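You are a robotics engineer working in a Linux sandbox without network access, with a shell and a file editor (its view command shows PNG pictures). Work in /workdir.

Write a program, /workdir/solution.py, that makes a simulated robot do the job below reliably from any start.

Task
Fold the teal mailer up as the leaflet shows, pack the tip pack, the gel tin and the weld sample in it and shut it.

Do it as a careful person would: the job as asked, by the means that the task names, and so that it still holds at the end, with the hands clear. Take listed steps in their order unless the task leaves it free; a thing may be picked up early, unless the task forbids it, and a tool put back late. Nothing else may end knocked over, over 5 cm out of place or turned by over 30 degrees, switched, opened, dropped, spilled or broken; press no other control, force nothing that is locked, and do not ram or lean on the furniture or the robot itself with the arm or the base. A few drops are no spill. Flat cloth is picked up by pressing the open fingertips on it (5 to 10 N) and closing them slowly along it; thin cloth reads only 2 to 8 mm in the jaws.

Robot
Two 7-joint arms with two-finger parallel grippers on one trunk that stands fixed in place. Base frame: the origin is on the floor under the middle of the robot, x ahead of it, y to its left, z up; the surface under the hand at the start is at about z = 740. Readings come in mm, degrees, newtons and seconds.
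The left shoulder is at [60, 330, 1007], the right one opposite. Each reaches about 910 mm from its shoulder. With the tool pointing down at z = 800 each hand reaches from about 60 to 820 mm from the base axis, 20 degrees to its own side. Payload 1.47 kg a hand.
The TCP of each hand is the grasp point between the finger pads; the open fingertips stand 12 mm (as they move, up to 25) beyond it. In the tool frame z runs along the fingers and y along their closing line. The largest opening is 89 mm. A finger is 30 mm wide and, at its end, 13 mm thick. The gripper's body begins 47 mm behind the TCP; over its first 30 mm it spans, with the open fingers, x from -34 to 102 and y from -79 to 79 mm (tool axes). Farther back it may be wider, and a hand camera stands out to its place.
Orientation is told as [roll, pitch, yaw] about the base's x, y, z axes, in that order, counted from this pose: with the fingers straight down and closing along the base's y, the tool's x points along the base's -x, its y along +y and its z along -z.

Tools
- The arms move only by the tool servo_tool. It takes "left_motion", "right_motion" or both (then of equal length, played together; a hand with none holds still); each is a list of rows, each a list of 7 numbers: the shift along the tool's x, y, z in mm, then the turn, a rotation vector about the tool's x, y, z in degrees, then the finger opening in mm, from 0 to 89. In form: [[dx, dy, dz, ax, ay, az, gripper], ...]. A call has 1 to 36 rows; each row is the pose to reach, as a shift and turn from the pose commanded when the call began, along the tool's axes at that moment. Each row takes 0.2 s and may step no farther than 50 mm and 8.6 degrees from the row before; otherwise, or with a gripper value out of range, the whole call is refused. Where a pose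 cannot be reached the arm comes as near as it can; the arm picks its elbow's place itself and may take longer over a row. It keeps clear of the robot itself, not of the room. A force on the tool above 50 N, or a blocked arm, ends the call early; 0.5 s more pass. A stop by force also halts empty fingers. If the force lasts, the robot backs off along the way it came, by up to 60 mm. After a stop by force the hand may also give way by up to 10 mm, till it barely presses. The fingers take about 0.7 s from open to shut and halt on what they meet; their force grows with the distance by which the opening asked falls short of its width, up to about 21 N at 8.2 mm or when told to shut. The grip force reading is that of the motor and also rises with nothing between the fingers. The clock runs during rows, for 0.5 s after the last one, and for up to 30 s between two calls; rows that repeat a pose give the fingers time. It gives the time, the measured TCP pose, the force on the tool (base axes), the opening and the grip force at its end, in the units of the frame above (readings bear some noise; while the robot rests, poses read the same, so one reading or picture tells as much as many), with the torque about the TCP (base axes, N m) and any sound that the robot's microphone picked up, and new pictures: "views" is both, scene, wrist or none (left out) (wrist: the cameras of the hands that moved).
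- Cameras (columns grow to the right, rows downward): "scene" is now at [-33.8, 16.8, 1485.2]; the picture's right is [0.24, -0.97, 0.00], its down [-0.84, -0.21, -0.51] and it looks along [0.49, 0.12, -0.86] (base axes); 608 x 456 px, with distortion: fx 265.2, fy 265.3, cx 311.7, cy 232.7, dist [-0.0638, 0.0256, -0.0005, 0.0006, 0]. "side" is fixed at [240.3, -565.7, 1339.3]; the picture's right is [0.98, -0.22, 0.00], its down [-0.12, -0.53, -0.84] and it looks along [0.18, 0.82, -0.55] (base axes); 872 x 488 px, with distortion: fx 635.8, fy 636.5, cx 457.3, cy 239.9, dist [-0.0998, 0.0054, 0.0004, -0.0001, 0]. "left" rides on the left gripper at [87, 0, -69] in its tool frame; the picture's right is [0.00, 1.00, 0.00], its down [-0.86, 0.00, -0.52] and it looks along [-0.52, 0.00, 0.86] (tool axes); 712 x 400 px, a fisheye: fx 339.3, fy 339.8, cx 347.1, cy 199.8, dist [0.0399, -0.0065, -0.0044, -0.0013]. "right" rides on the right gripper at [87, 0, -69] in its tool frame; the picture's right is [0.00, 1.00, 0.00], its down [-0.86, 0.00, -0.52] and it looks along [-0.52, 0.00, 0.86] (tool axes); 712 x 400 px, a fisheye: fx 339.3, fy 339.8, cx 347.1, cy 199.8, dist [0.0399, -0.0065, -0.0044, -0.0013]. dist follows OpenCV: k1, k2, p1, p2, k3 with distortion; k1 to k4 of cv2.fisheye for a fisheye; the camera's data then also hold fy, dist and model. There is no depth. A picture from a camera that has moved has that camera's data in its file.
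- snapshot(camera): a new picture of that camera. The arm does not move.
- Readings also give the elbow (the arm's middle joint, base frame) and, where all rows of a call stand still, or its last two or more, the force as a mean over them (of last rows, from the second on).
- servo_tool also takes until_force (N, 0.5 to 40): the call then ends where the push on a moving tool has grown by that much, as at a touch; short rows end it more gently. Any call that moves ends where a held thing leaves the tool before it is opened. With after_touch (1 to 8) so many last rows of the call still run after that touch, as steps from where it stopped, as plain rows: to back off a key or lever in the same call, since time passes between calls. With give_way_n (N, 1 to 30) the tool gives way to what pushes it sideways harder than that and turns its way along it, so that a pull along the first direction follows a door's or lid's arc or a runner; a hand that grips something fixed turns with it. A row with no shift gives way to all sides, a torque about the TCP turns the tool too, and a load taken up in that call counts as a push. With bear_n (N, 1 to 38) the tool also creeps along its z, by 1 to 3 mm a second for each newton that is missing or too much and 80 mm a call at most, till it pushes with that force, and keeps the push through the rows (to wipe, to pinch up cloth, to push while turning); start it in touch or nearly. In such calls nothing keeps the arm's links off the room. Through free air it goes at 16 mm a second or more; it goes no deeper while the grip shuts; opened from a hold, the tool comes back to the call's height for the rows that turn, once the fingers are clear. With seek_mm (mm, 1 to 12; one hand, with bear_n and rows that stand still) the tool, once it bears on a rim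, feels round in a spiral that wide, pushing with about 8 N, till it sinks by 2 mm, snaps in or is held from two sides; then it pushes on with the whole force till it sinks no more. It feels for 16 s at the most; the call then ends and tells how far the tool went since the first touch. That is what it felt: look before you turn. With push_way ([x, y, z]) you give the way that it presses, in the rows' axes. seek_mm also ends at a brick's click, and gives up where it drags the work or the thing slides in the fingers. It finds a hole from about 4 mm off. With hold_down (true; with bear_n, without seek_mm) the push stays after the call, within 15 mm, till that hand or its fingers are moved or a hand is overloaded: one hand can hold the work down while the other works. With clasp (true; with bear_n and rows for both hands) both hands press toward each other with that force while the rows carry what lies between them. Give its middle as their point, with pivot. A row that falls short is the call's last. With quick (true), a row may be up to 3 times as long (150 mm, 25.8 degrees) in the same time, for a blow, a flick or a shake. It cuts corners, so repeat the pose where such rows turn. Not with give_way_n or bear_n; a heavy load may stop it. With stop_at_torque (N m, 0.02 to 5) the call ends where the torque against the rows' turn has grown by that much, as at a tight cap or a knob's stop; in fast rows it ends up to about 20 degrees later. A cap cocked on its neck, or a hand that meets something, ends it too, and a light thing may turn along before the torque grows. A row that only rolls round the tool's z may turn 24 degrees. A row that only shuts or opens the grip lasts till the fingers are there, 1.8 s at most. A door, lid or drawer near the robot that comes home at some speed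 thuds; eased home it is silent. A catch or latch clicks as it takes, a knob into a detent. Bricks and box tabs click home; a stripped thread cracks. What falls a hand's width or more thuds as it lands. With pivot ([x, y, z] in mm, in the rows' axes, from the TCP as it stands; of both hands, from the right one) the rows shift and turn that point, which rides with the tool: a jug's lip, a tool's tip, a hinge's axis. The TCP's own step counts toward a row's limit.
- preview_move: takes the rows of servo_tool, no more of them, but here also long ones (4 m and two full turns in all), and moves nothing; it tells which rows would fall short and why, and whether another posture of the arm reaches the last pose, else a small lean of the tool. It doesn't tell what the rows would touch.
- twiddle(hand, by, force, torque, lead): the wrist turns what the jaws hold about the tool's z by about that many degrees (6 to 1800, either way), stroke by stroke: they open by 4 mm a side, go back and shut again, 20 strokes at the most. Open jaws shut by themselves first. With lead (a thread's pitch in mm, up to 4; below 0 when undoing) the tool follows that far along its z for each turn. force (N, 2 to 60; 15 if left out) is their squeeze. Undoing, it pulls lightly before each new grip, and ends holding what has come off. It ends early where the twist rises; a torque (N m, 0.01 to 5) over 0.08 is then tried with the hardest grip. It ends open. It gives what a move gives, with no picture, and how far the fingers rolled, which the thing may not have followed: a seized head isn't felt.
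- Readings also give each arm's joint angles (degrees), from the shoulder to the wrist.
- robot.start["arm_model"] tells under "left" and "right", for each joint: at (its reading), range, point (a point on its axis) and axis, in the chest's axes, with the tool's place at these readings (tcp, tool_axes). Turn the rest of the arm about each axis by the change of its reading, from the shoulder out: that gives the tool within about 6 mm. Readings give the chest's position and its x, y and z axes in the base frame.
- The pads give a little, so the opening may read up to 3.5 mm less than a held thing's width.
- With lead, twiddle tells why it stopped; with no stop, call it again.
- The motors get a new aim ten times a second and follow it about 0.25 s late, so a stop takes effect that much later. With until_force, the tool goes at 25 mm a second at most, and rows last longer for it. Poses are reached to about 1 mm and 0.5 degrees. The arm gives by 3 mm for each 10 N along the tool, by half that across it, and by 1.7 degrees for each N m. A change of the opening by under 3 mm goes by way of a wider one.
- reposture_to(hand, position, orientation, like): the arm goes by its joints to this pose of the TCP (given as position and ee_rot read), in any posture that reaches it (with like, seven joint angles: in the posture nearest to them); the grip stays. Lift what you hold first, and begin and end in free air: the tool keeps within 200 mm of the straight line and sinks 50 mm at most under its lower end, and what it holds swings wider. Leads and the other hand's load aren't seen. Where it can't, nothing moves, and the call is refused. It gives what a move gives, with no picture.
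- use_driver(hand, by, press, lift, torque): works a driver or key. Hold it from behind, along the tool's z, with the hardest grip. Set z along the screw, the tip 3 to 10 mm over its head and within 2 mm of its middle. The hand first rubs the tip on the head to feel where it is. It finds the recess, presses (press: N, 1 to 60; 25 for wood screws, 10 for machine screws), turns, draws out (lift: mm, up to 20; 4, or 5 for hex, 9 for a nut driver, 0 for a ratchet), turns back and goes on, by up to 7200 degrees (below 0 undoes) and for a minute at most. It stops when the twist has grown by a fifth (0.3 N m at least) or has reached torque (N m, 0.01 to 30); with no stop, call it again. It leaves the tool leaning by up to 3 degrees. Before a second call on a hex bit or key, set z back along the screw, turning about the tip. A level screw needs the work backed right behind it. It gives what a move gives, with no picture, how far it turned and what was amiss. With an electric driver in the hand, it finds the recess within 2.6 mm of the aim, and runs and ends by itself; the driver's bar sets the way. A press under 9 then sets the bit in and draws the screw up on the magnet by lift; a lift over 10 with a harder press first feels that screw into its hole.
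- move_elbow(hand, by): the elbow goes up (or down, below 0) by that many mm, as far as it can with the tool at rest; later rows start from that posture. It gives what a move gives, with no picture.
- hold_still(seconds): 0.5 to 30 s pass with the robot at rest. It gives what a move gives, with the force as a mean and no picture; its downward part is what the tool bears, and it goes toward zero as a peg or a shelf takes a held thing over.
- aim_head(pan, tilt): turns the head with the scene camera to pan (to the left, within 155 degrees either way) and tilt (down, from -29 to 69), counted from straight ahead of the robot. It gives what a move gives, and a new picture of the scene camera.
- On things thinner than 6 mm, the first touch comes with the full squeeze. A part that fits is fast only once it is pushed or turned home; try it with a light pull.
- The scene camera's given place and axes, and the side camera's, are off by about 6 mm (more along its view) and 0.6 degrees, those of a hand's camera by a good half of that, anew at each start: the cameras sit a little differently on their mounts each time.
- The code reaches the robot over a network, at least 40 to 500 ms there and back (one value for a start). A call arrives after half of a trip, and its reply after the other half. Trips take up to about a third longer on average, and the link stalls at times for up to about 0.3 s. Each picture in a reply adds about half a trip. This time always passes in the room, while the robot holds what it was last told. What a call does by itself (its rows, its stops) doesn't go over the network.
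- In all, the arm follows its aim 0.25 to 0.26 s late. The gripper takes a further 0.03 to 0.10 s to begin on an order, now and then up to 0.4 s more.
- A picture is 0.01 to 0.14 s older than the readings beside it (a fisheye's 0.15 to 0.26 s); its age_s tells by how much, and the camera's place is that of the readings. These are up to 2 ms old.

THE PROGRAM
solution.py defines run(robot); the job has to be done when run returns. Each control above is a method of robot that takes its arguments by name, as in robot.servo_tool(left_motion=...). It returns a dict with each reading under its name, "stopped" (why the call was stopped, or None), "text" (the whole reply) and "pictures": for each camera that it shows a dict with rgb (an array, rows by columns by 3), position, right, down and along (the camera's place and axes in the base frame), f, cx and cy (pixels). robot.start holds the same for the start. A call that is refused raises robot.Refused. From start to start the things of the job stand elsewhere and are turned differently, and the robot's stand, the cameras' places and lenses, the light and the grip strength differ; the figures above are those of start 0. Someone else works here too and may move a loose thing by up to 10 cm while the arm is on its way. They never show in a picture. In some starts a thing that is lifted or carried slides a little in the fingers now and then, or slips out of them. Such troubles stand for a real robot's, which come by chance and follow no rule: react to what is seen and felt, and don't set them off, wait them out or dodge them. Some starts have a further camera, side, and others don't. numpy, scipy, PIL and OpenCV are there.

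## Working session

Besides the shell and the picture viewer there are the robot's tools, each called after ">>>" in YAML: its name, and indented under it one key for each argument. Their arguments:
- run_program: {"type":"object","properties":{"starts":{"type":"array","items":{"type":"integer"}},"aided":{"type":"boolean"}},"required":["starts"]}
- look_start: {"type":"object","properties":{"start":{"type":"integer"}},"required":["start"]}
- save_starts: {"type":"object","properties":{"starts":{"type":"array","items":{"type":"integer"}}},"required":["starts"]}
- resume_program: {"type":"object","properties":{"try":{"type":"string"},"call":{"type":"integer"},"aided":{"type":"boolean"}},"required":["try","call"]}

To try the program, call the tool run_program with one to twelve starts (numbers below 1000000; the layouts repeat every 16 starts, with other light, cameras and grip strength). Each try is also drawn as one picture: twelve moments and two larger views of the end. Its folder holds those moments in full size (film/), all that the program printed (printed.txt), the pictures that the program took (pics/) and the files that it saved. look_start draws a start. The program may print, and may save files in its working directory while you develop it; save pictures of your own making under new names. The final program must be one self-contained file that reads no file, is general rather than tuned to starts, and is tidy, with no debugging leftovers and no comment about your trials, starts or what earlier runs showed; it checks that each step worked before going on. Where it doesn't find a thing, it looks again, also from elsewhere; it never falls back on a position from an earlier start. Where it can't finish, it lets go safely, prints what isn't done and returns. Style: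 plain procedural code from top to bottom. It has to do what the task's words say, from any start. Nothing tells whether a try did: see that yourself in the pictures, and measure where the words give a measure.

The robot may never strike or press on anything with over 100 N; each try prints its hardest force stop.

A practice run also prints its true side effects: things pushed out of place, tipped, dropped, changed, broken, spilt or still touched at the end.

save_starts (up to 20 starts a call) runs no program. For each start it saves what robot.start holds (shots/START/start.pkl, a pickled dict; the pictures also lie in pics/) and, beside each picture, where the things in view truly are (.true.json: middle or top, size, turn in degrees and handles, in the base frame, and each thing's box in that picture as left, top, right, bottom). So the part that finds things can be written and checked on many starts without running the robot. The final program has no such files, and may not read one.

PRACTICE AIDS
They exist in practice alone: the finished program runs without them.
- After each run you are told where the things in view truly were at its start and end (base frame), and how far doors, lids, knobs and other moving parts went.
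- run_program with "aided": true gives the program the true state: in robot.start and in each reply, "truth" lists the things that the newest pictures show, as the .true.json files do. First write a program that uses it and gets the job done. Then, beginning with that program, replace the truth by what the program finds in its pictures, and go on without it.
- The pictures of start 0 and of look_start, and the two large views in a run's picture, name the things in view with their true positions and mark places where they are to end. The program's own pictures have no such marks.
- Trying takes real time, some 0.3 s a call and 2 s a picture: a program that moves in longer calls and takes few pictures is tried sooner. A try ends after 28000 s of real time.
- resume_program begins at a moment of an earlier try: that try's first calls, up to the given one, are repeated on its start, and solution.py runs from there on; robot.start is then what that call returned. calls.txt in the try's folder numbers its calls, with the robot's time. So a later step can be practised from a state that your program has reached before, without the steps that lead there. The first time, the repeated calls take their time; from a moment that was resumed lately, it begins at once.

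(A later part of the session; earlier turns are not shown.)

```bash
cd /workdir && ls runs | tail -14 && cat src/f_pack.py
```

```text
066_start97
066_start99
067_start104
067_start114
067_start115
067_start116
067_start117
067_start119
067_start120
067_start121
067_start123
067_start124
067_start125
067_start126
# ---------------------------------------------------------------- packing

# An item's face is what shows from above. `held` is its width in the fingers, `place` its u in the box;
# the wrist leans by `lean` there, to keep clear of the side wall.
Item = namedtuple('Item', 'length width face_height colour held grasp_height place lean')
ITEMS = {'tip pack': Item(70, 40, 17, 'white', 40, 3, -44, 12),
         'gel tin': Item(45, 45, 18, 'orange', 47, 3, 43, -12),
         'weld sample': Item(60, 36, 6, 'grey', 4, 7, -2, 4)}


def match_item(item, view, allowed):
    """The best score of the item's face, with bare bench around it, among the allowed cells; and its x, y and yaw."""
    warmth, brightness, redness = colours(view, item.face_height)
    teal = from_above(view, 'teal', item.face_height) > 0.6
    grey = np.clip((0.62 - warmth) / 0.15, 0, 1) * (brightness > 0.2) * ~teal
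    face_map = np.float32({'orange': np.clip(2 * redness - 2.8, 0, 1), 'grey': grey,
                           'white': grey * ((brightness > 0.95) | (warmth < -0.5))}[item.colour])
    bare = np.float32((warmth > 0.62) & (warmth < 1.5) | teal & cells_near(to_base((0, 0, 0)), 200))
    offsets = CELL * np.stack(np.meshgrid(np.arange(-19, 20), np.arange(-19, 20), [0]), -1)[:, :, 0]
    best = (0, None)
    for yaw in np.arange(0., 180, 3 if item.length > item.width else 180):
        along, across, _ = np.moveaxis(abs(offsets @ turn(UP, yaw)), -1, 0)
        outside = np.maximum(along - item.length / 2, across - item.width / 2)
        if item.length == item.width:
            outside = np.hypot(along, across) - item.width / 2
        inside, ring = np.float32(np.clip([0.5 - outside / CELL, 2 - abs(outside - 11) / CELL], 0, 1))
        score = allowed * cv2.filter2D(face_map, -1, inside / inside.sum()) * cv2.filter2D(bare, -1, ring / ring.sum()) ** 2
        if score.max() > best[0]:
            best = (score.max(), np.r_[CELLS.reshape(-1, 3)[score.argmax(), :2], yaw])
    return best


def cells_near(place, distance):
    return np.linalg.norm(CELLS[..., :2] - place[:2], axis=-1) < distance


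def spot_item(name, camera, near=None):
    """The item's x, y and yaw if the camera shows it well, outside the box."""
    allowed = (cells_near(shoulder('right'), 800) if near is None else cells_near(near, 130)) & ~cells_near(to_base((0, 0, 0)), 90)
    score, found = match_item(ITEMS[name], take_views(camera)[0], allowed)
    return found if score > 0.45 else None


def find_item(name):
    """Look for the item from the head and the parked hands, then from places over the bench."""
    for camera, place in (('scene', None), ('right', None), ('left', None),
                          ('right', (360, -60)), ('right', (520, -60)), ('right', (450, -300))):
        if place:
            hover(camera, Pose(np.array([*place, now['bench'] + 260]), upright(0), 89))
        found = spot_item(name, camera)
        if found is not None:
            return found
    raise Failed(f'the {name} is not to be seen')


def grasp_pose(name, found, heading, height):
    """The right hand over the item, closing across its width. It leans back if the item lies far out."""
    item, middle = ITEMS[name], np.array([*found[:2], now['bench']])
    if item.length > item.width:
        heading += wrap(2 * (found[2] - heading)) / 2
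    reach, opening = middle - shoulder('right'), max(item.held + 26, 66)
    axes = turn(np.cross(reach, UP), np.clip((np.hypot(*reach[:2]) - 665) / 4.3, 0, 15)) @ upright(heading)
    tips = middle + UP * (item.grasp_height + height + abs(axes[2, 0]) * 13 + abs(axes[2, 1]) * opening / 2)
    return Pose(tips - tip_reach(item.held) * axes[:, 2], axes, opening)


def choose_heading(name, found):
    """The camera's side for the grasp: what suits the wrist, unless the standing lid is in the way."""
    def room(heading):
        pose = grasp_pose(name, found, heading, 0)
        body = [(0, -80), (0, -40), (0, 40), (0, 80), (-30, 0), (50, 0), (100, 0)]
        u, v, _ = np.transpose([to_box(pose.tcp + pose.axes @ [x, y, -70]) for x, y in body])
        return min(35, np.hypot(np.maximum(abs(u) - 132, 0), v - 57).min())

    arm = bearing([*found[:2], 0] - shoulder('right'))
    return max((arm + angle for angle in (70, 110, 25, -20, -65, -110)), key=room)


def holds(name):
    require(max(2, ITEMS[name].held - 7) < gap('right') < ITEMS[name].held + 3, f'the {name} is not in the fingers')


def pick(name):
    """Come down on the item in steps and look at each one, since someone may move it."""
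    found = find_item(name)
    heading = choose_heading(name, found)
    hover('right', grasp_pose(name, found, heading, 110), 230)
    for height in (70, 30, 25):
        before, found = found, spot_item(name, 'right', found)
        require(found is not None and np.hypot(*(found - before)[:2]) < 25, f'the {name} has moved')
        heading = headings('right', now['right'])[1]
        move('right', grasp_pose(name, found, heading, height))
    require(not move('right', grasp_pose(name, found, heading, 0), step=5, until_force=6), f'a finger met the {name}')
    grip('right', ITEMS[name].held, 0, 0)
    holds(name)
    now['picked at'] = now['right']
    nudge('right', 85 * UP, step=20)
    holds(name)


def lay_in(name):
    """Lay the held item on the base. The hand goes round the lid's wing and comes in from the right."""
    item = ITEMS[name]

    def over_place(height, opening=0):
        lean, u = np.interp(height, [20, 45], [item.lean, 6]), item.place + min(height, 20) * np.tan(np.radians(item.lean))
        return tips_at((u, -1, CARD + item.grasp_height + height), leaning(lean, -4, FRONT), item.held)._replace(opening=opening)

    nudge('right', (max(0, 250 - to_box(now['right'].tcp)[0]), 0, 0))
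    travel('right', tips_at((250, -10, 90), leaning(0, 0, FRONT)))
    holds(name)
    locate(take_views(*HANDS))
    travel('right', over_place(85))
    look()
    holds(name)
    lowest = 2 + 0.4 * abs(item.lean)
    move('right', *(over_place(height) for height in (45, 20, lowest)), step=5, spin=3, until_force=5)
    holds(name)
    height = to_box(now['right'].tcp)[2] - to_box(over_place(lowest).tcp)[2] + lowest
    require(height < 30, f'the {name} does not go into the box')
    grip('right', item.held + 7, item.held + 7)
    del now['picked at']
    move('right', *(over_place(max(z, height), item.held + 7) for z in (20, 45, 100)), step=15)


def has_arrived(name):
    """Look into the box: whether more of the base is covered now, by about the item's size."""
    axes = leaning(10, -10, FRONT)
    travel('right', tips_at((0, -20, 130), axes, 89))
    view = take_views('right')[0]
    locate([view])
    floor = np.array([[to_base((u, v, 10)) for u in range(-76, 77, 2)] for v in range(-24, 43, 2)])
    wall = np.array([[to_base((u, 50, z)) for u in range(-60, 61, 4)] for z in range(25, 50, 4)])
    floor_hue, wall_hue = (sample(view['hue'], project(view, points)) for points in (floor, wall))
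    covered = 4 * np.sum(floor_hue < 0.55 * np.median(wall_hue))
    move('right', tips_at((250, -20, 130), axes, 89))
    arrived = covered - now['covered'] > 0.35 * ITEMS[name].length * ITEMS[name].width
    if arrived:
        now['covered'] = covered
    return arrived


def pack(name):
    if name in now['tried']:
        hover('right', tips_at((250, -20, 130), leaning(10, -10, FRONT), 89))
        if has_arrived(name):
            return
        park('right')
    pick(name)
    now['tried'].add(name)
    lay_in(name)
    require(has_arrived(name), f'the {name} is not in the box')


# ---------------------------------------------------------------- shutting

def fold_wing(hand):
    """Sweep a wing of the standing lid round to the front and pinch it against the lid."""
    s, other, wing = SIDE[hand], OTHER[hand], f'{hand} lid wing'
    axes = leaning(45 * s, 0, outward(hand))

    def pad(u, v, opening=58):
        """The front pad at v from the lid."""
        return pad_at((s * u, on_panel('lid', 0, 158)[1] + 1 + v, 108), axes, opening, FRONT, -15)

    def push(angle):
        cos, sin = np.cos(np.radians(angle)), np.sin(np.radians(angle))
        radius, thickness = np.interp(angle, [60, 100], [42, 40]), np.interp(angle, [0, 45, 89, 91], [13, 7, 7, 0])
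        return pad(82 + radius * cos + 1.4 * sin, thickness - radius * sin + 1.4 * cos)

    hover(other, shifted(wall_pinch(other, -12, 130, 30), 70 * outward(other) + 15 * FRONT))
    hover(hand, shifted(pad(142, 24), 40 * UP), 220)
    look('back wall', 'lid', wing)
    pinch_wall(other, -12)
    look('back wall', 'lid')
    move(hand, pad(140, 22), pad(124, 20))
    move(hand, *(push(angle) for angle in range(10, 121, 10)))
    move(hand, pad(54, -30, 45), pad(52, -22, 28), pad(52, -14, 16), pad(52, -12, 14), pad(52, -12, 14))
    wait(2)
    move(hand, pad(52, -22, 30), pad(56, -34, 50), pad(70, -44, 62), pad(95, -44, 62), shifted(pad(145, -44, 62), 40 * UP), step=20)
    leave_wall(other)
    now['mailer'][wing] = 94
    look(wing, 'back wall', 'lid')
    stands(wing, 80)


LID_HINGE = np.array([0, 53.5, 59.3])


def on_lid(u, slope, short=0.):
    """A point of the lid, `short` from the tuck flap's crease, with the lid open by `slope`."""
    return polar(LID_HINGE, FRONT, slope, 99.6 - short) + [u, 0, 0]


def back_stop(v, height=30):
    """The left hand's open fingers as a stop behind the back wall, their front at v."""
    axes = leaning(-28, 35, -FRONT)
    front = min((box_axes().T @ axes @ [x, y, 0])[1] for x in (-15, 15) for y in (-48, 48))
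    return tips_at((-15, v - front, height), axes, 89)


def crease_tuck():
    """Take the tuck flap at its corner and bend it to the front."""
    slope = lid_slope() - 2

    def holding(bend, opening=0, back=0):
        axes = turn(box_axes()[:, 0], 90 - slope + bend) @ leaning(45, 0, (-1, 0, 0))
        pose = tips_at(polar(on_lid(42, slope), FRONT, slope - bend, 29), axes, opening)
        return pose._replace(tcp=pose.tcp - back * axes[:, 2])

    first = now['mailer']['tuck flap']
    hover('right', holding(first, 40, 80))
    move('right', holding(first, 40), step=15)
    move('right', *(holding(first, opening) for opening in (15, 0, 0, 0)))
    require(1.2 < gap('right') < 7, 'the tuck flap is not in the fingers')
    move('right', *(holding(bend) for bend in np.linspace(first, 90, 19)))
    wait(2)
    move('right', *(holding(bend) for bend in (80, 70, 60, 52)), holding(52, 15), holding(52, 30), holding(52, 30), holding(52, 30, 80))
    now['mailer']['tuck flap'] = 50


def rolled(roll):
    return turn(box_axes()[:, 0], roll) @ leaning(15, 0, (-1, 0, 0))


def astride(slope, bend, roll, radius):
    """The front finger on the tuck flap, at this radius, and the rear one on the lid, so that both angles are held."""
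    front = polar(polar(on_lid(15, slope), FRONT, slope - bend, radius), FRONT, slope - bend + 90, CARD / 2)
    return pad_at(front, rolled(roll), 32, FRONT, -15)


def rear_finger(slope, short, roll, opening):
    return pad_at(polar(on_lid(15, slope, short), FRONT, slope + 90, CARD / 2), rolled(roll), opening, -FRONT, -15)


def lid_slope():
    return 180 - now['mailer']['back wall'] - now['mailer']['lid']


def bend_tuck_in():
    """Bring the lid to half open with its tuck flap bent well in, whether it stands or has sunk."""
    def stages():
        slope = lid_slope()
        if slope > 72:
            return (89, 55, -5, 31), (86, 70, -5, 30), (83, 82, -5, 30), (80, 92, -8, 30), (74, 100, -10, 29), (66, 106, -7, 28), (57, 112, -2, 27)
        return (slope, 55, 15, 30), (slope, 70, 20, 30), (44, 85, 20, 29), (45, 100, 15, 27)

    hover('right', shifted(astride(*stages()[0]), 70 * UP))
    move('left', back_stop(50), step=3)
    look('back wall', 'lid', 'tuck flap')
    # The back wall now lies against the left hand, which tells its place better than the pictures.
    x, y, _ = to_base(FRONT * (box_axes().T @ (back_stop(54).tcp - measured('left').tcp))[1])
    now['mailer'].update(x=x, y=y)
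    stands('tuck flap', 30)
    move('right', shifted(astride(*stages()[0]), 15 * UP), step=15)
    move('right', *(astride(*stage) for stage in stages()), step=6)


def steer_tuck_down():
    """Lower the lid till the tuck flap is behind the front wall. If it meets the wall, it is bent farther."""
    move('right', astride(46, 117, 5, 25), step=6)
    give = (0, (now['right'].tcp - measured('right').tcp) @ box_axes()[:, 1], 0)
    for bend in (121, 131):
        move('right', shifted(astride(36, bend, 12, 24), give), step=6)
        way = shifted(astride(26, bend, 18, 23), give), shifted(astride(18, bend - 5, 21, 22), give)
        if not move('right', *way, step=4, until_force=10):
            return
    raise Failed('the tuck flap meets the front wall')


def shut_lid():
    """Crease the tuck flap, steer it in behind the front wall and press the lid down."""
    behind = tips_at((-75, 125, 140), leaning(-28, 10, -FRONT), 89)
    hover('right', tips_at((170, -20, 200), leaning(25, 0, FRONT), 89))
    hover('left', behind, 260, 45)
    look('back wall', 'lid', 'tuck flap')
    move('left', back_stop(95, 90), back_stop(70))
    move('left', back_stop(55), step=8)
    look('back wall', 'lid', 'tuck flap')
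    if now['mailer']['tuck flap'] < 30 and lid_slope() > 72:
        crease_tuck()
    if lid_slope() > 18:
        bend_tuck_in()
        steer_tuck_down()
        move('right', *(rear_finger(*stage) for stage in ((14, 32, 15, 38), (13, 32, 7, 48), (12, 31, 0, 58))), step=4)
    else:
        hover('right', shifted(rear_finger(11, 30, 0, 70), 30 * UP))
    move('right', *(rear_finger(slope, short, 0, 70) for slope, short in ((11, 30), (6, 27), (2, 26))), step=4)
    bear('right', 8)
    wait(2)
    pressed_to = to_box(measured('right').tcp)[2] - tip_reach(70)
    nudge('right', 20 * UP, step=5)
    nudge('right', 120 * UP)
    move('left', back_stop(75, 45), back_stop(95, 90), behind)
    now['mailer'].update({'back wall': 90, 'lid': 90, 'tuck flap': 88} if pressed_to < 65 else {'back wall': 90, 'lid': 50, 'tuck flap': 45})
    wait(3)
    look('lid')
    stands('lid', 78)
    require(pressed_to < 66, 'the lid does not go down')
```

```bash
cd /workdir && W=200 ./lg2 67 116 "checkpoint fold_side_right" "checkpoint pack_weld" | tail -70
```

```text
 item tip pack R [435. -177. 99.] ([434.0, -178.0, 748.0], 100.0, 0) score 0.93
966 pick<pack r [339 210 78] F [0 -1 0] g 65.7 e0.9 
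 item tip pack R [435. -177. 99.] ([434.0, -178.0, 748.0], 100.0, 0) score 0.85
970 pick<pack r [341 208 36] F [-1 0 0] g 65.7 e3.1 
 item tip pack R [435. -177. 99.] ([434.0, -178.0, 748.0], 100.0, 0) score 0.73
974 pick<pack r [340 209 32] F [1 0 -1] g 65.7 e1.5 
975 pick<pack r [340 211 7] F [0 0 0] g 65.7 e1.4 
977 pick<pack r [340 211 2] F [-1 1 0] g 40.2 gf28 e1.4 
979 pick<pack r [340 210 87] F [0 0 -1] g 40.2 gf28 e1.7 
980 lay_in<pack r [340 210 88] F [0 0 -2] g 40.2 gf27 e1.8 
982 travel<lay_in r [251 -10 91] F [1 0 -1] g 40.2 gf28 e1.4 
 look lay_in<pack err [-1.1 -1.5 0.5] {L bk ear:-8, R bk ear:-10, R top:-7, R inner:8} mis 0.01 {} 1s
987 travel<lay_in r [-40 2 89] F [1 0 -1] g 40.2 gf28 e2.8 
 look look<look err [-2. 0.3 0.6] {L bk ear:-8, R bk ear:-10, R top:-7, R inner:8} mis 0.01 {} 1s
994 lay_in<pack r [-42 1 12] F [-1 1 -1] g 40.2 gf28 e1.8 
995 lay_in<pack r [-42 0 14] F [1 0 0] g 47.1 e1.5 
997 lay_in<pack r [-38 0 107] F [0 0 0] g 47.1 e1.8 
999 travel<has_arrived r [2 -19 131] F [-1 0 0] g 88.8 e2.7 
 look has_arrived<pack err [-1.4 1.1 0.6] {L bk ear:-8, R bk ear:-10, R top:-7, R inner:8} mis 0.01 {} 2s
1003 has_arrived<pack r [250 -21 127] F [0 1 0] g 88.8 e3.0 
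== checkpoint pack_tippack 1004.3 real 1833 err [-1.4 1.1 0.6] {L bk ear:-8, R bk ear:-10, R top:-7, R inner:8}
 posture R [-114 28 146 120 -16 85 126]
 item gel tin scene [402. -300. 0.] ([403.0, -300.0, 749.0], -118.0, 0) score 0.76
 posture R [-123 27 128 149 -27 51 -49]
 item gel tin R [402. -297. 0.] ([403.0, -300.0, 749.0], -118.0, 0) score 0.71
1025 pick<pack r [462 231 79] F [-1 1 1] g 73.1 e0.3 
 item gel tin R [402. -297. 0.] ([403.0, -300.0, 749.0], -118.0, 0) score 0.58
1027 pick<pack r [462 230 39] F [-1 -1 0] g 73.1 e1.4 
 item gel tin R None ([403.0, -300.0, 749.0], -118.0, 0) score 0.21
PRINT Trouble with packing the gel tin:the gel tin has moved.
1030 let_go r [462 230 43] F [0 0 0] g 84.6 e0.0 
1032 let_go r [461 231 104] F [-1 0 0] g 84.6 e1.4 
 posture R [-117 27 147 120 -15 84 125]
 look look_afresh err [-0.6 -0.7 0.4] {L bk ear:-8, R bk ear:-10, R top:-7, R inner:8} mis 0.00 {bk:85, base:1, fr:89, lid:6} 16s
 item gel tin scene [402. -300. 0.] ([403.0, -300.0, 749.0], -118.0, 0) score 0.77
 posture R [-123 27 128 149 -27 51 -49]
 item gel tin R [402. -297. 0.] ([403.0, -300.0, 749.0], -118.0, 0) score 0.70
1066 pick<pack r [461 229 79] F [0 0 0] g 72.7 e1.9 
 item gel tin R [402. -297. 0.] ([403.0, -300.0, 749.0], -118.0, 0) score 0.58
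1068 pick<pack r [461 230 39] F [0 -1 -1] g 72.7 e1.4 
 item gel tin R None ([403.0, -300.0, 749.0], -118.0, 0) score 0.24
PRINT Trouble with packing the gel tin:the gel tin has moved.
1071 let_go r [461 230 43] F [0 0 0] g 85.0 e0.1 
1072 let_go r [461 230 103] F [-1 0 0] g 85.0 e0.9 
 posture R [-116 27 147 119 -15 84 126]
 look look_afresh err [-0.6 -0.7 0.4] {L bk ear:-8, R fr ear:-6, R bk ear:-10, R top:-8, R inner:8} mis 0.00 {bk:85, base:1, fr:89, lid:6} 19s
 item gel tin scene [402. -300. 0.] ([403.0, -300.0, 749.0], -118.0, 0) score 0.74
 posture R [-122 27 127 149 -27 52 -48]
 item gel tin R [402. -297. 0.] ([403.0, -300.0, 749.0], -118.0, 0) score 0.71
1108 pick<pack r [459 230 78] F [0 1 0] g 72.8 e1.5 
 item gel tin R [402. -297. 0.] ([403.0, -300.0, 749.0], -118.0, 0) score 0.55
1110 pick<pack r [460 232 36] F [0 0 -1] g 72.8 e2.6 
 item gel tin R None ([403.0, -300.0, 749.0], -118.0, 0) score 0.21
PRINT Trouble with packing the gel tin:the gel tin has moved.
1113 let_go r [460 232 40] F [0 1 0] g 85.1 e0.1 
1115 let_go r [460 229 103] F [0 0 1] g 85.1 e3.4 
 posture R [-116 28 147 120 -14 84 126]
 look look_afresh err [-0.8 -0.7 0.4] {L bk ear:-8, R fr ear:-6, R bk ear:-10, R top:-8, R inner:8} mis 0.00 {bk:85, base:1, fr:89, lid:6} 27s
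 item gel tin scene [402. -300. 0.] ([403.0, -300.0, 749.0], -118.0, 0) score 0.76
 posture R [-122 26 127 149 -27 51 -49]
 item gel tin R [402. -297. 0.] ([403.0, -300.0, 749.0], -118.0, 0) score 0.71
1151 pick<pack r [460 232 77] F [0 0 1] g 72.7 e1.7 
 item gel tin R [402. -297. 0.] ([403.0, -300.0, 749.0], -118.0, 0) score 0.56
1154 pick<pack r [460 232 37] F [0 0 -1] g 72.7 e1.7 
 item gel tin R None ([403.0, -300.0, 749.0], -118.0, 0) score 0.24
PRINT Trouble with packing the gel tin:the gel tin has moved.
1156 let_go r [460 232 42] F [0 1 0] g 84.9 e0.1 
1158 let_go r [461 232 102] F [1 1 0] g 84.9 e1.0 
PRINT Not done:packing the gel tin, and whatever comes after it.
 posture R [-116 28 147 120 -15 84 126]
```

```bash
cd /workdir && cat vv.py evi.py && ls runs/067_start116 | head -80 | tr '\n' ' ' && sed -n 1,200p src/d_survey.py
```

```text
import pickle,glob,time,sys,os
exec(''.join(open(f).read() for f in sorted(glob.glob('/workdir/src/*.py'))))
np.set_printoptions(precision=1,suppress=True,linewidth=200)
def loadv(f,mount=None):
    d=pickle.load(open(f,'rb')); now['bench']=d['bench']; now['mount']=mount or d['mount']; now['mailer']=dict(d['belief'])
    for h in HANDS: now[h]=Pose(*d['hands'][h])
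    d['views']=[view_of(c,dict(p,rgb=cv2.imdecode(p['rgb'],1))) for c,p in d['pics'].items()]; return d
def rundir(r,s): return glob.glob('/workdir/runs/%03d_start%d'%(r,s))[0]
def cp(r,s,name): return pickle.load(open(rundir(r,s)+'/cp_%s.pkl'%name,'rb'))
def draw(view,state,k=1.):
    im=cv2.resize(view['rgb'][:,:,::-1],None,fx=k,fy=k,interpolation=cv2.INTER_CUBIC); fr=panel_frames(state); pl,px,_=seen_edges(view,folded_edges(fr)); vis=in_sight(view,fr,pl); hit=np.zeros(len(px)); hit[nearest_edges(view,fr,3)[0]]=1; px=px[vis]; hit=hit[vis]
    for p,h in zip(px,hit):
        if abs(p).max()<900: cv2.circle(im,tuple(int(x) for x in (p+.5)*k),1,(0,255,255) if h>.3 else (255,0,255),-1)
    return im
def grid(ims,cols,out='/workdir/tmp/a.png'):
    ims=[cv2.cvtColor(i,cv2.COLOR_GRAY2BGR) if i.ndim==2 else i for i in ims]
    h=max(i.shape[0] for i in ims); w=max(i.shape[1] for i in ims); ims=[cv2.copyMakeBorder(i,0,h-i.shape[0],0,w-i.shape[1],0) for i in ims]
    while len(ims)%cols: ims.append(ims[0]*0)
    cv2.imwrite(out,np.vstack([np.hstack(ims[i:i+cols]) for i in range(0,len(ims),cols)]))
def label(im,t): im=np.ascontiguousarray(im); cv2.putText(im,str(t),(4,14),0,.45,(255,255,0),1); return im
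def mapim(a): return np.ascontiguousarray(np.swapaxes(a,0,1)[::-1,::-1])
import os; os.environ['OMP_NUM_THREADS']=os.environ['OPENBLAS_NUM_THREADS']='1'
from vv import *
import multiprocessing as mp
cv2.setNumThreads(1)
def one(f):
    d=loadv(f); out=[]
    for v in d['views']:
        if v['camera']=='left': continue
        close=len(d['views'])==1 and v['camera']=='right'
        for n,it in ITEMS.items():
            t=d['truth'].get(n)
            if not t: continue
            c=np.array(t['centre'],float); inbox=np.hypot(*to_box(c)[:2])<90
            if close and np.hypot(*(c-now['right'].tcp)[:2])>45: continue
            if inbox or (n=='weld sample' and np.hypot(*to_box(np.array(d['truth']['tip pack']['centre']))[:2])>90): continue
            al=np.linalg.norm((CELLS - shoulder('right'))[..., :2], axis=-1) < 800
            if close: al&=np.linalg.norm(CELLS[..., :2] - c[:2], axis=-1) < 130
            al&=~cells_near(to_base((0,0,0)),90)
            s,p=match_item(it,v,al); s2,p2=match_item(it,v,al&(np.linalg.norm(CELLS[..., :2] - c[:2], axis=-1) >35))
            if p is None: p=np.zeros(3)
            e=now['right'].axes.T@[*(p[:2]-c[:2]),0]
            out.append((n,'close' if close else v['camera'],inbox,s,s2,e[0],e[1],0 if n=='gel tin' else (p[2]-t['yaw']+90)%180-90,f[14:35],p2))
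    return out
if __name__=='__main__':
    fs=[]
    for a in sys.argv[1:]:
      for d0 in sorted(glob.glob('/workdir/runs/%s'%a.replace(':','_start'))):
        p=sorted(glob.glob(d0+'/v*_item*.pkl')); fs+=p or sorted(glob.glob(d0+'/v*park-achieve.pkl'))[-1:]
    R=sum(mp.Pool(2).map(one,fs),[]); G={}
    for r in R: G.setdefault(r[:3],[]).append(r)
    np.set_printoptions(precision=2)
    for k,rs in sorted(G.items()):
        a=np.array([r[3:8] for r in rs]); print(k,len(a),'min',a.min(0),'med',np.median(a,0),'max',a.max(0))
    for r in R:
        if not r[2] and (r[3]<.5 or r[4]>r[3]-.2 or np.hypot(r[5],r[6])>7 or abs(r[7])>8): print(r[:2],np.array(r[3:8]),r[8:])
calls.txt cp_fold_back.pkl cp_fold_ears_left.pkl cp_fold_ears_right.pkl cp_fold_front.pkl cp_fold_side_left.pkl cp_fold_side_right.pkl cp_pack_tippack.pkl cp_place_blank.pkl cp_raise_front.pkl cp_square_walls.pkl cp_survey.pkl film film.png log.txt pics printed.txt solution.py v0014_find_blank-survey.pkl v0046_find_blank-survey.pkl v0065_survey-achieve.pkl v0071_survey-achieve.pkl v0078_survey-achieve.pkl v0093_survey-achieve.pkl v0099_survey-achieve.pkl v0106_survey-achieve.pkl v0116_choose_work_place-choose_work_place.pkl v0129_place_blank-achieve.pkl v0164_place_blank-achieve.pkl v0198_place_blank-achieve.pkl v0227_place_blank-achieve.pkl v0258_look-look.pkl v0308_look-look.pkl v0340_look-look.pkl v0350_look-look.pkl v0376_look-look.pkl v0408_look-look.pkl v0419_look-look.pkl v0457_look-look.pkl v0483_look-look.pkl v0515_look-look.pkl v0543_look-look.pkl v0579_look-look.pkl v0608_look-look.pkl v0637_look-look.pkl v0668_look-look.pkl v0699_look-look.pkl v0725_look-look.pkl v0735_look-look.pkl v0776_look-look.pkl v0814_look-look.pkl v0844_look-look.pkl v0853_look-look.pkl v0892_look-look.pkl v0933_look-look.pkl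 v0951_spot_item-spot_item.pkl v0963_spot_item-spot_item.pkl v0967_spot_item-spot_item.pkl v0971_spot_item-spot_item.pkl v0983_lay_in-pack.pkl v0988_look-look.pkl v1000_has_arrived-pack.pkl v1014_spot_item-spot_item.pkl v1023_spot_item-spot_item.pkl v1025_spot_item-spot_item.pkl v1028_spot_item-spot_item.pkl v1040_look_afresh-achieve.pkl v1054_spot_item-spot_item.pkl v1064_spot_item-spot_item.pkl v1066_spot_item-spot_item.pkl v1069_spot_item-spot_item.pkl v1081_look_afresh-achieve.pkl v1097_spot_item-spot_item.pkl v1106_spot_item-spot_item.pkl v1109_spot_item-spot_item.pkl v1111_spot_item-spot_item.pkl v1123_look_afresh-achieve.pkl v1140_spot_item-spot_item.pkl v1149_spot_item-spot_item.pkl v1152_spot_item-spot_item.pkl # ---------------------------------------------------------------- survey and placing

CELL = 3.
CELLS = np.stack(np.meshgrid(np.arange(120., 900, CELL), np.arange(-480., 780, CELL), [0.]), -1)[:, :, 0]
MID_BENCH = (abs(CELLS[..., 0] - 450) < 200) & (abs(CELLS[..., 1] - 100) < 380)
BLANK_MIDDLE = np.array([0., 30., 0.])


def take_views(*cameras):
    wait(0.5)
    return [view_of(camera, now['robot'].snapshot(camera=camera)['pictures'][camera]) for camera in cameras]


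def from_above(view, layer, height=0.):
    """A layer of the view, laid onto the grid of cells at this height over the bench."""
    return sample(view[layer], project(view, CELLS + (now['bench'] + height) * UP))


def find_blank():
    """Search for the flat blank around the largest teal patch on the bench. Returns the views that show it."""
    for pan, y in ((None, None), (25, 380), (5, 130)):
        if pan:
            note(now['robot'].aim_head(pan=pan, tilt=57))
            hover('left', Pose(np.array([380., y, now['bench'] + 330]), upright(0), 89))
        views = take_views('scene', *HANDS)
        teal = np.uint8(sum(from_above(view, 'teal') for view in views) > 0.7)
        count, labels, stats, _ = cv2.connectedComponentsWithStats(cv2.erode(teal, np.ones((9, 9))))
        if count > 1:
            x, y, _ = CELLS[labels == 1 + stats[1:, cv2.CC_STAT_AREA].argmax()].mean(0)
            state = search_pose(views, dict.fromkeys(PANELS, 0.) | {'x': x, 'y': y, 'yaw': 0.}, 100, 180)
            now['mailer'] = refine(views, state, POSE, (16, 10, 6))
            if mismatch(views, now['mailer']) < 0.12:
                return views
    raise Failed('the mailer is not to be seen')


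def feel_bench():
    """Measure the bench's height by touching the blank."""
    middle = to_base(BLANK_MIDDLE)
    hover('left', Pose(middle + 70 * UP, upright(0), 0))
    require(nudge('left', (0, 0, -90), step=2.5, until_force=4), 'the bench is not to be felt')
    now['bench'] = measured('left').tcp[2] - tip_reach(0) - CARD
    nudge('left', (0, 0, 60))


def survey():
    """Find the blank, and learn from it how the cameras sit on their mounts."""
    now['mount'] = {camera: np.zeros(6) for camera in ('scene', *HANDS)}
    find_blank()
    feel_bench()
    park('left')
    views = find_blank()
    for hand, s in SIDE.items():
        for heading, place in ((0, (20, -60 * s, 130)), (0, (70, -110 * s, 250)), (100 * s, (0, -80 * s, 250))):
            hover(hand, Pose(to_base(BLANK_MIDDLE) + place, turn((1, 0, 0), 20 * s) @ upright(heading), 89))
            views += take_views(hand)
        park(hand)
    now['mailer'] = refine(views, now['mailer'], POSE, (16, 10, 6, 4, 3), ('scene', *HANDS))
    require(mismatch(views, now['mailer']) < 0.03, 'the views of the blank do not agree')


def colours(view, height=0.):
    """For each cell, its warmth (0 for grey), brightness and redness, all of which are 1 on bare wood."""
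    rgb = from_above(view, 'smooth', height) + 6
    colour, redness = np.log(rgb[..., [0, 2]] / rgb[..., [1]]), rgb[..., 0] - rgb[..., 1]
    bare = MID_BENCH & (from_above(view, 'teal', height) < -0.3)
    require(bare.any(), 'the bench is not to be seen')
    wood = np.median(colour[bare], 0)
    return colour @ wood / (wood @ wood), rgb[..., 1] / np.median(rgb[bare, 1]), redness / np.median(redness[bare])


def choose_work_place():
    """The blank's pose that suits both arms and leaves room around it on the bench."""
    view = take_views('scene')[0]
    free = cv2.medianBlur(np.uint8((abs(colours(view)[0] - 1) < 0.4) | (from_above(view, 'teal') > 0.3)), 7)
    room = CELL * (cv2.distanceTransform(free, cv2.DIST_L2, 5) - cv2.distanceTransform(1 - free, cv2.DIST_L2, 5))
    needed = np.vstack([EDGE_PLACE, [(u, v, 0) for u in (-270, -240, 240) for v in (-40, 0, 40)]])

    def cost(place):
        points = needed @ turn(UP, place['yaw']).T + [place['x'], place['y'], 0]
        clearance = sample(room, ((points - CELLS[0, 0]) / CELL)[None, :, :2]).min()
        left, right = (np.hypot(*([place['x'], place['y']] - shoulder(hand)[:2])) for hand in HANDS)
        strain = max(0, 325 - left) + max(0, right - 695)
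        return 5 * max(0, 22 - clearance) + 3 * strain + np.hypot(place['x'] - 380, place['y'] - 245)

    return min(({'x': x, 'y': y, 'yaw': bearing([x, y, 0] - shoulder('left')) - 92}
                for x in np.arange(350., 460, 5) for y in np.arange(180., 300, 5)), key=cost)


def drag_pose(hand, shift, angle, height):
    spun = turn(UP, angle)
    axes = spun @ turn((1, 0, 0), 12 * SIDE[hand]) @ upright(0)
    tips = to_base(BLANK_MIDDLE) + shift + spun @ [0, -100 * SIDE[hand], CARD + 1.3 + height]
    return Pose(tips - tip_reach(0) * axes[:, 2], axes, 0)


def drag(shift, angle):
    """Slide and turn the flat blank under the fingertips of both hands, which it follows with some lag."""
    def at(hand, t, height):
        return drag_pose(hand, shift * (1.3 * t - 0.15), angle * 1.4 * (t - 0.5), height)

    play({hand: [at(hand, 0, 40)] for hand in HANDS})
    play({hand: [at(hand, 0, 3)] for hand in HANDS}, step=10)
    play({hand: [at(hand, 0, 0)] for hand in HANDS}, step=3)
    for t in (0, 1 / 3, 2 / 3):
        for hand in HANDS:
            bear(hand, 6)
        goals = {hand: [at(hand, t + 1 / 3, (now[hand].tcp - at(hand, t, 0).tcp)[2])] for hand in HANDS}
        for _ in range(4):
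            if not play(goals, step=2, spin=1.2, until_force=12):
                break
    play({hand: [shifted(now[hand], 20 * UP), shifted(now[hand], 150 * UP)] for hand in HANDS})
    x, y, _ = to_base(BLANK_MIDDLE) + shift - turn(UP, angle) @ box_axes() @ BLANK_MIDDLE
    now['mailer'].update(x=x, y=y, yaw=wrap(now['mailer']['yaw'] + angle))


def place_blank():
    """Drag the blank to the work place. It is brought near before it is turned far."""
    goal = now['work place'] = choose_work_place()
    middle = [goal['x'], goal['y'], now['bench']] + turn(UP, goal['yaw']) @ BLANK_MIDDLE
    for hand in HANDS:
        hover(hand, drag_pose(hand, 0, 0, 150))
    for _ in range(20):
        locate(take_views(*HANDS))
        shift, angle = middle - to_base(BLANK_MIDDLE), wrap(goal['yaw'] - now['mailer']['yaw'])
        distance = np.linalg.norm(shift)
        if distance < 16 and abs(angle) < 5:
            return
        drag(shift * min(1, 70 / distance), np.clip(angle, -32, 32) if distance < 70 else 0)
    raise Failed('the blank does not follow the fingers')
```

```bash
cd /workdir && cat src/b_vision.py src/g_run.py && cat p.py
```

```text
# ---------------------------------------------------------------- pictures

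POSE = ('x', 'y', 'yaw')


def view_of(camera, picture):
    """A picture with its maps. `teal` is +1 on the mailer, -1 on wood and cut edges and 0 on greys.

    In `filled` the thin cut edges within the mailer are painted over; `lines` shows just those.
    """
    rgb = cv2.GaussianBlur(np.float32(picture['rgb']), (0, 0), 0.8)
    red, green, blue = np.moveaxis(rgb, -1, 0)
    hue = (green - red) / (green + red + 16)
    wood = min(np.percentile(hue[red >= np.percentile(red, 70)], 30), -0.06)
    orange = (blue < 0.33 * green) & (red > 60)
    teal = np.float32(np.clip(hue / 0.12 - 0.3, 0, 1) - np.clip(2.5 * hue / wood - 1, 0, 1) * ~orange)
    disc = cv2.getStructuringElement(cv2.MORPH_ELLIPSE, (11, 11))
    filled = cv2.morphologyEx(teal, cv2.MORPH_CLOSE, disc)
    lines = np.clip(cv2.dilate(teal, disc), 0, 1) * np.clip(filled - teal - 0.4, 0, 1) * (filled > -0.3)
    return dict(picture, camera=camera, smooth=rgb, tint=green - red, hue=hue, teal=teal, filled=filled,
                lines=cv2.GaussianBlur(lines, (0, 0), 2))


def camera_frame(view, change=0.):
    """The camera's place and axes, corrected for how it sits on its mount."""
    mount = now['mount'][view['camera']] + change
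    axes = np.column_stack([view['right'], view['down'], view['along']])
    return view['position'] + axes @ mount[:3], axes @ Rotation.from_rotvec(mount[3:], degrees=True).as_matrix()


def project(view, points, change=0.):
    """Pixels of base-frame points; those outside the lens's field land off the picture."""
    eye, axes = camera_frame(view, change)
    x, y, z = np.moveaxis((points - eye) @ axes, -1, 0)
    k = view['dist']
    radius = np.hypot(x, y) + 1e-9
    off_axis = np.minimum(np.arctan2(radius, z), 1.35)
    if view['model'] == 'fisheye':
        scale = off_axis * np.polyval([k[3], k[2], k[1], k[0], 1], off_axis ** 2) / radius
        a, b = x * scale, y * scale
    else:
        x, y = np.array([x, y]) * np.tan(off_axis) / radius
        r2 = x * x + y * y
        scale = np.polyval([k[4], k[1], k[0], 1], r2)
        a = x * scale + 2 * k[2] * x * y + k[3] * (r2 + 2 * x * x)
        b = y * scale + 2 * k[3] * x * y + k[2] * (r2 + 2 * y * y)
    return np.stack([view['f'] * a + view['cx'], view['fy'] * b + view['cy']], -1)


def sample(image, pixels):
    return cv2.remap(image, np.float32(pixels), None, cv2.INTER_LINEAR)


def seen_edges(view, edges):
    """The edges of the faces that the camera sees: their places, pixels and outward normals in the picture."""
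    places, outward, normals = edges
    facing = np.sign(np.sum((view['position'] - places) * normals, -1, keepdims=True))
    places = places + normals * facing * CARD / 2
    pixels, beyond, along = project(view, np.array([places, places + outward, places + np.cross(outward, normals)]))
    across = (along - pixels)[..., ::-1] * [1, -1]
    across *= np.sign(np.sum(across * (beyond - pixels), -1, keepdims=True))
    return places, pixels, across / (np.linalg.norm(across, axis=-1, keepdims=True) + 1e-9)


def in_sight(view, frames, places):
    """Which of the places no panel hides from the camera."""
    axes, origins = frames
    eye, points = (view['position'] - origins)[:, None] @ axes, (places - origins[:, None]) @ axes
    crosses = (eye[..., 2] * points[..., 2] < 0) & (abs(points[..., 2]) > CARD)
    panel, place = np.nonzero(crosses)
    eye, points = eye[panel, 0], points[panel, place]
    u, v, _ = np.clip(eye + (points - eye) * eye[:, 2:] / (eye[:, 2:] - points[:, 2:]) + 300.5, 0, 599).astype(int).T
    return ~np.isin(np.arange(len(places)), place[PANEL_MAP[v, u] == panel])


def silhouette(view, frames):
    """Where the mailer would cover the picture."""
    covered, pixels = np.zeros(view['teal'].shape, np.uint8), project(view, folded_edges(frames)[0])
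    for number in range(len(PANELS)):
        cv2.fillPoly(covered, [np.int32(pixels[EDGE_OWNER == number] * 4)], 1, shift=2)
    return covered


def agreement(views, state):
    """In pixels: the teal less the wood under the silhouette, and the brown lines along the cut edges in sight."""
    frames, total = panel_frames(state), 0.
    places, outward, normals = folded_edges(frames, EDGE_CUT)
    for view in views:
        ends = project(view, places + np.multiply.outer([-2.5, 0, 2.5], np.cross(outward, normals)))
        lines = sample(view['lines'], ends).mean(0) * np.linalg.norm(ends[2] - ends[0], axis=1).clip(0, 15)
        seen = (lines > 0.5) & (np.sum((view['position'] - places) * outward, 1) > 0)
        total += np.sum(view['filled'][silhouette(view, frames) > 0] - 0.15)
        total += 12 * lines[seen][in_sight(view, frames, places[seen])].sum()
    return total


def mismatch(views, state):
    """The share of the mailer in the views that the state gets plainly wrong."""
    wrong = right = 0
    for view in views:
        covered = silhouette(view, panel_frames(state))
        near, far = (cv2.dilate(covered, np.ones((size, size))) > 0 for size in (9, 31))
        wrong += np.sum(view['filled'][cv2.erode(covered, np.ones((5, 5))) > 0] < -0.5) + np.sum(view['filled'][far & ~near] > 0.7)
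        right += np.sum(view['filled'][covered > 0] > 0.5)
    return (wrong + 50) / (right + 50)


def nearest_edges(view, frames, reach):
    """The samples in sight that have the teal's edge within reach: numbers, places, misses in pixels and normals."""
    places, pixels, across = seen_edges(view, folded_edges(frames))
    steps = np.arange(-reach - 3., reach + 4)
    lines = pixels[:, None] + steps[:, None] * across[:, None]
    teal, tint = sample(view['teal'], lines), sample(view['tint'], lines)
    drop = tint[:, :-1] - tint[:, 1:]
    in_picture = sample(np.ones_like(view['teal']), lines[:, 5:]) == 1
    is_edge = ((teal[:, :-5] > 0.5) & (teal[:, 5:] < 0.2) & in_picture
               & (drop[:, 2:-2] >= drop[:, 1:-3]) & (drop[:, 2:-2] > drop[:, 3:-1]))
    found = np.flatnonzero(is_edge.any(1) & in_sight(view, frames, places))
    window = np.argmin(np.where(is_edge[found], abs(steps[2:-3] + 0.5), 99), 1)[:, None] + np.arange(5)
    weights = np.maximum(drop[found[:, None], window], 1e-3)
    return found, places[found], np.sum(weights * (steps[window] + 0.5), 1) / weights.sum(1), across[found]


def refine(views, state, loose, reaches=(10, 7, 5, 3, 3), cameras=()):
    """Fit the state, and the mount errors of the given cameras, to the edges seen.

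    The values named in `loose` follow the pictures readily; the others keep close to what they were.
    """
    names = list(state)
    values = np.concatenate([list(state.values()), *(now['mount'][camera] for camera in cameras)])
    prior = np.r_[values[:len(names)], np.zeros(6 * len(cameras))]
    stiffness = np.array([0.3 if name in loose else 10 if name == 'base' else 1.5 for name in names]
                         + [0.5, 0.5, 0.5, 4, 4, 4] * len(cameras))
    for reach in reaches:
        frames = panel_frames(state)
        motions = np.array([folded_edges(panel_frames({**state, name: state[name] + 1}))[0] for name in names])
        motions -= folded_edges(frames)[0]
        slopes, misses = [], []
        for view in views:
            found, places, miss, across = nearest_edges(view, frames, reach)
            moved = [*project(view, places + motions[:, found])]
            for camera in cameras:
                moved += [project(view, places, change * (camera == view['camera'])) for change in np.eye(6)]
            slopes.append(np.sum((moved - project(view, places)) * across, -1).T)
            misses.append(miss)
        slopes, misses, step = np.vstack(slopes), np.concatenate(misses), np.zeros(len(values))
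        for _ in range(8):
            weighted = slopes.T / (1 + (4 * (misses - slopes @ step) / reach) ** 2)
            step = np.linalg.solve(weighted @ slopes + np.diag(stiffness ** 2), weighted @ misses + stiffness ** 2 * (prior - values))
        values = values + step
        state = dict(zip(names, values))
        now['mount'].update(zip(cameras, values[len(names):].reshape(-1, 6)))
    return state


def search_pose(views, state, span, spin):
    """The pose within span mm and spin degrees of the state's at which its outline fits best."""
    places, outward, _ = folded_edges(panel_frames(state), slice(None, None, 4))
    middle = np.array([state['x'], state['y'], 0])
    grid = np.arange(-span, span + 1., 10)
    shifts = np.stack(np.meshgrid(grid, grid, [0]), -1).reshape(-1, 1, 3)
    best = (-np.inf, state)
    for angle in np.arange(-spin, spin + 1., 5):
        inner, outer = ((places + d * outward - middle) @ turn(UP, angle).T + middle + shifts for d in (-9, 9))
        score = 0
        for view in views:
            inside, outside = (sample(view['teal'], project(view, points)) for points in (inner, outer))
            score = score + np.sum(np.clip(inside, 0, 1) * np.clip(-outside, 0, 1) + np.clip(inside, -1, 0), 1)
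        dx, dy, _ = shifts[score.argmax(), 0]
        if score.max() > best[0]:
            best = (score.max(), dict(state, x=state['x'] + dx, y=state['y'] + dy, yaw=wrap(state['yaw'] + angle)))
    return best[1]


def search_fold(views, state, fold):
    """The angle of one fold that the views bear out best. Where they tell little, it stays as it is."""
    angles = np.arange(-24 * ('ear' in fold), 40 if fold == 'base' else 121, 2.)
    return max([state[fold], *angles],
               key=lambda angle: agreement(views, {**state, fold: angle}) - 200 * min(abs(angle - state[fold]) / 20, 1))


def fit(views, state, folds):
    state = refine(views, state, POSE + folds)
    for fold in folds:
        state[fold] = search_fold(views, state, fold)
    return refine(views, state, POSE + folds, (7, 5, 3, 3))


def locate(views, folds=(), doubt=0.06):
    """Update the mailer's pose and the given folds. If they fit badly, it is searched for round about."""
    state = fit(views, now['mailer'], folds)
    if mismatch(views, state) > doubt:
        elsewhere = fit(views, search_pose(views, now['mailer'], 110, 35), folds)
        state = max(state, elsewhere, key=lambda option: agreement(views, option))
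    require(mismatch(views, state) < 0.35, 'the mailer does not look as it should')
    now['mailer'] = state


def look(*folds):
    """Measure the mailer's pose and the given folds with both hands' cameras."""
    before = to_base((0, 0, 0))
    locate(take_views(*HANDS), folds)
    require(np.linalg.norm(to_box(before)) < 35, 'the mailer has moved')


def look_afresh():
    """Measure the pose and all folds that can still move, with all cameras."""
    views = take_views('scene', *HANDS)
    folds = ['back wall', 'base', 'front wall', 'lid', 'tuck flap']
    for hand in HANDS:
        folds += [f'{hand} lid wing']
        if hand not in now['locked']:
            folds += [f'{hand} {name}' for name in ('outer wall', 'inner wall', 'front ear', 'back ear')]
    locate(views, tuple(folds), 0)


# ---------------------------------------------------------------- the job

def let_go():
    """Put back what is carried, open the fingers a little and draw low hands back along their fingers."""
    place = now.pop('picked at', None)
    if place and gap('right') > 2:
        with suppress(Failed):
            travel('right', shifted(place, 25 * UP), 240)
            move('right', place, step=5, until_force=4)
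    for hand in HANDS:
        now[hand] = measured(hand)
        if now[hand].tcp[2] < now['bench'] + 280:
            with suppress(Failed):
                grip(hand, *[min(89, gap(hand) + 12)] * 2)
                move(hand, now[hand]._replace(tcp=now[hand].tcp - 60 * now[hand].axes[:, 2]), step=15)


def achieve(aim, step, *arguments):
    """Do a step from the parked hands. If it fails, let go, see how things stand and try again."""
    now['clicks'] = 0
    for attempt in range(4):
        try:
            park(*HANDS)
            if attempt and step is not survey:
                look_afresh()
            return step(*arguments)
        except (Failed, now['robot'].Refused) as trouble:
            print(f'Trouble with {aim}: {trouble}.')
            let_go()
    raise Failed(aim)


def run(robot):
    now.update(robot=robot, reply=robot.start, arms=robot.start['arm_model'], mailer=dict.fromkeys(POSE, 0.),
               bench=740., clicks=0, locked=set(), tried=set(), covered=0.)
    for hand in HANDS:
        now[hand] = Pose(None, None, min(89., gap(hand)))
        now[hand] = measured(hand)
    try:
        achieve('finding the blank', survey)
        achieve('bringing the blank to hand', place_blank)
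        achieve('raising the front wall', raise_front)
        achieve('folding the front wall', fold_front)
        achieve('folding the back wall', fold_back)
        achieve('turning the right ears in', fold_ears, 'right')
        achieve('turning the left ears in', fold_ears, 'left')
        achieve('squaring the walls', square_walls)
        achieve('folding the left wall', fold_side, 'left')
        achieve('folding the right wall', fold_side, 'right')
        for name in ITEMS:
            achieve(f'packing the {name}', pack, name)
        achieve("folding the lid's right wing", fold_wing, 'right')
        achieve("folding the lid's left wing", fold_wing, 'left')
        achieve('shutting the lid', shut_lid)
        print('The mailer is folded, packed and shut.')
    except Failed as aim:
        print(f'Not done: {aim}, and whatever comes after it.')
    with suppress(Failed):
        park(*HANDS)

cat: p.py: No such file or directory
```

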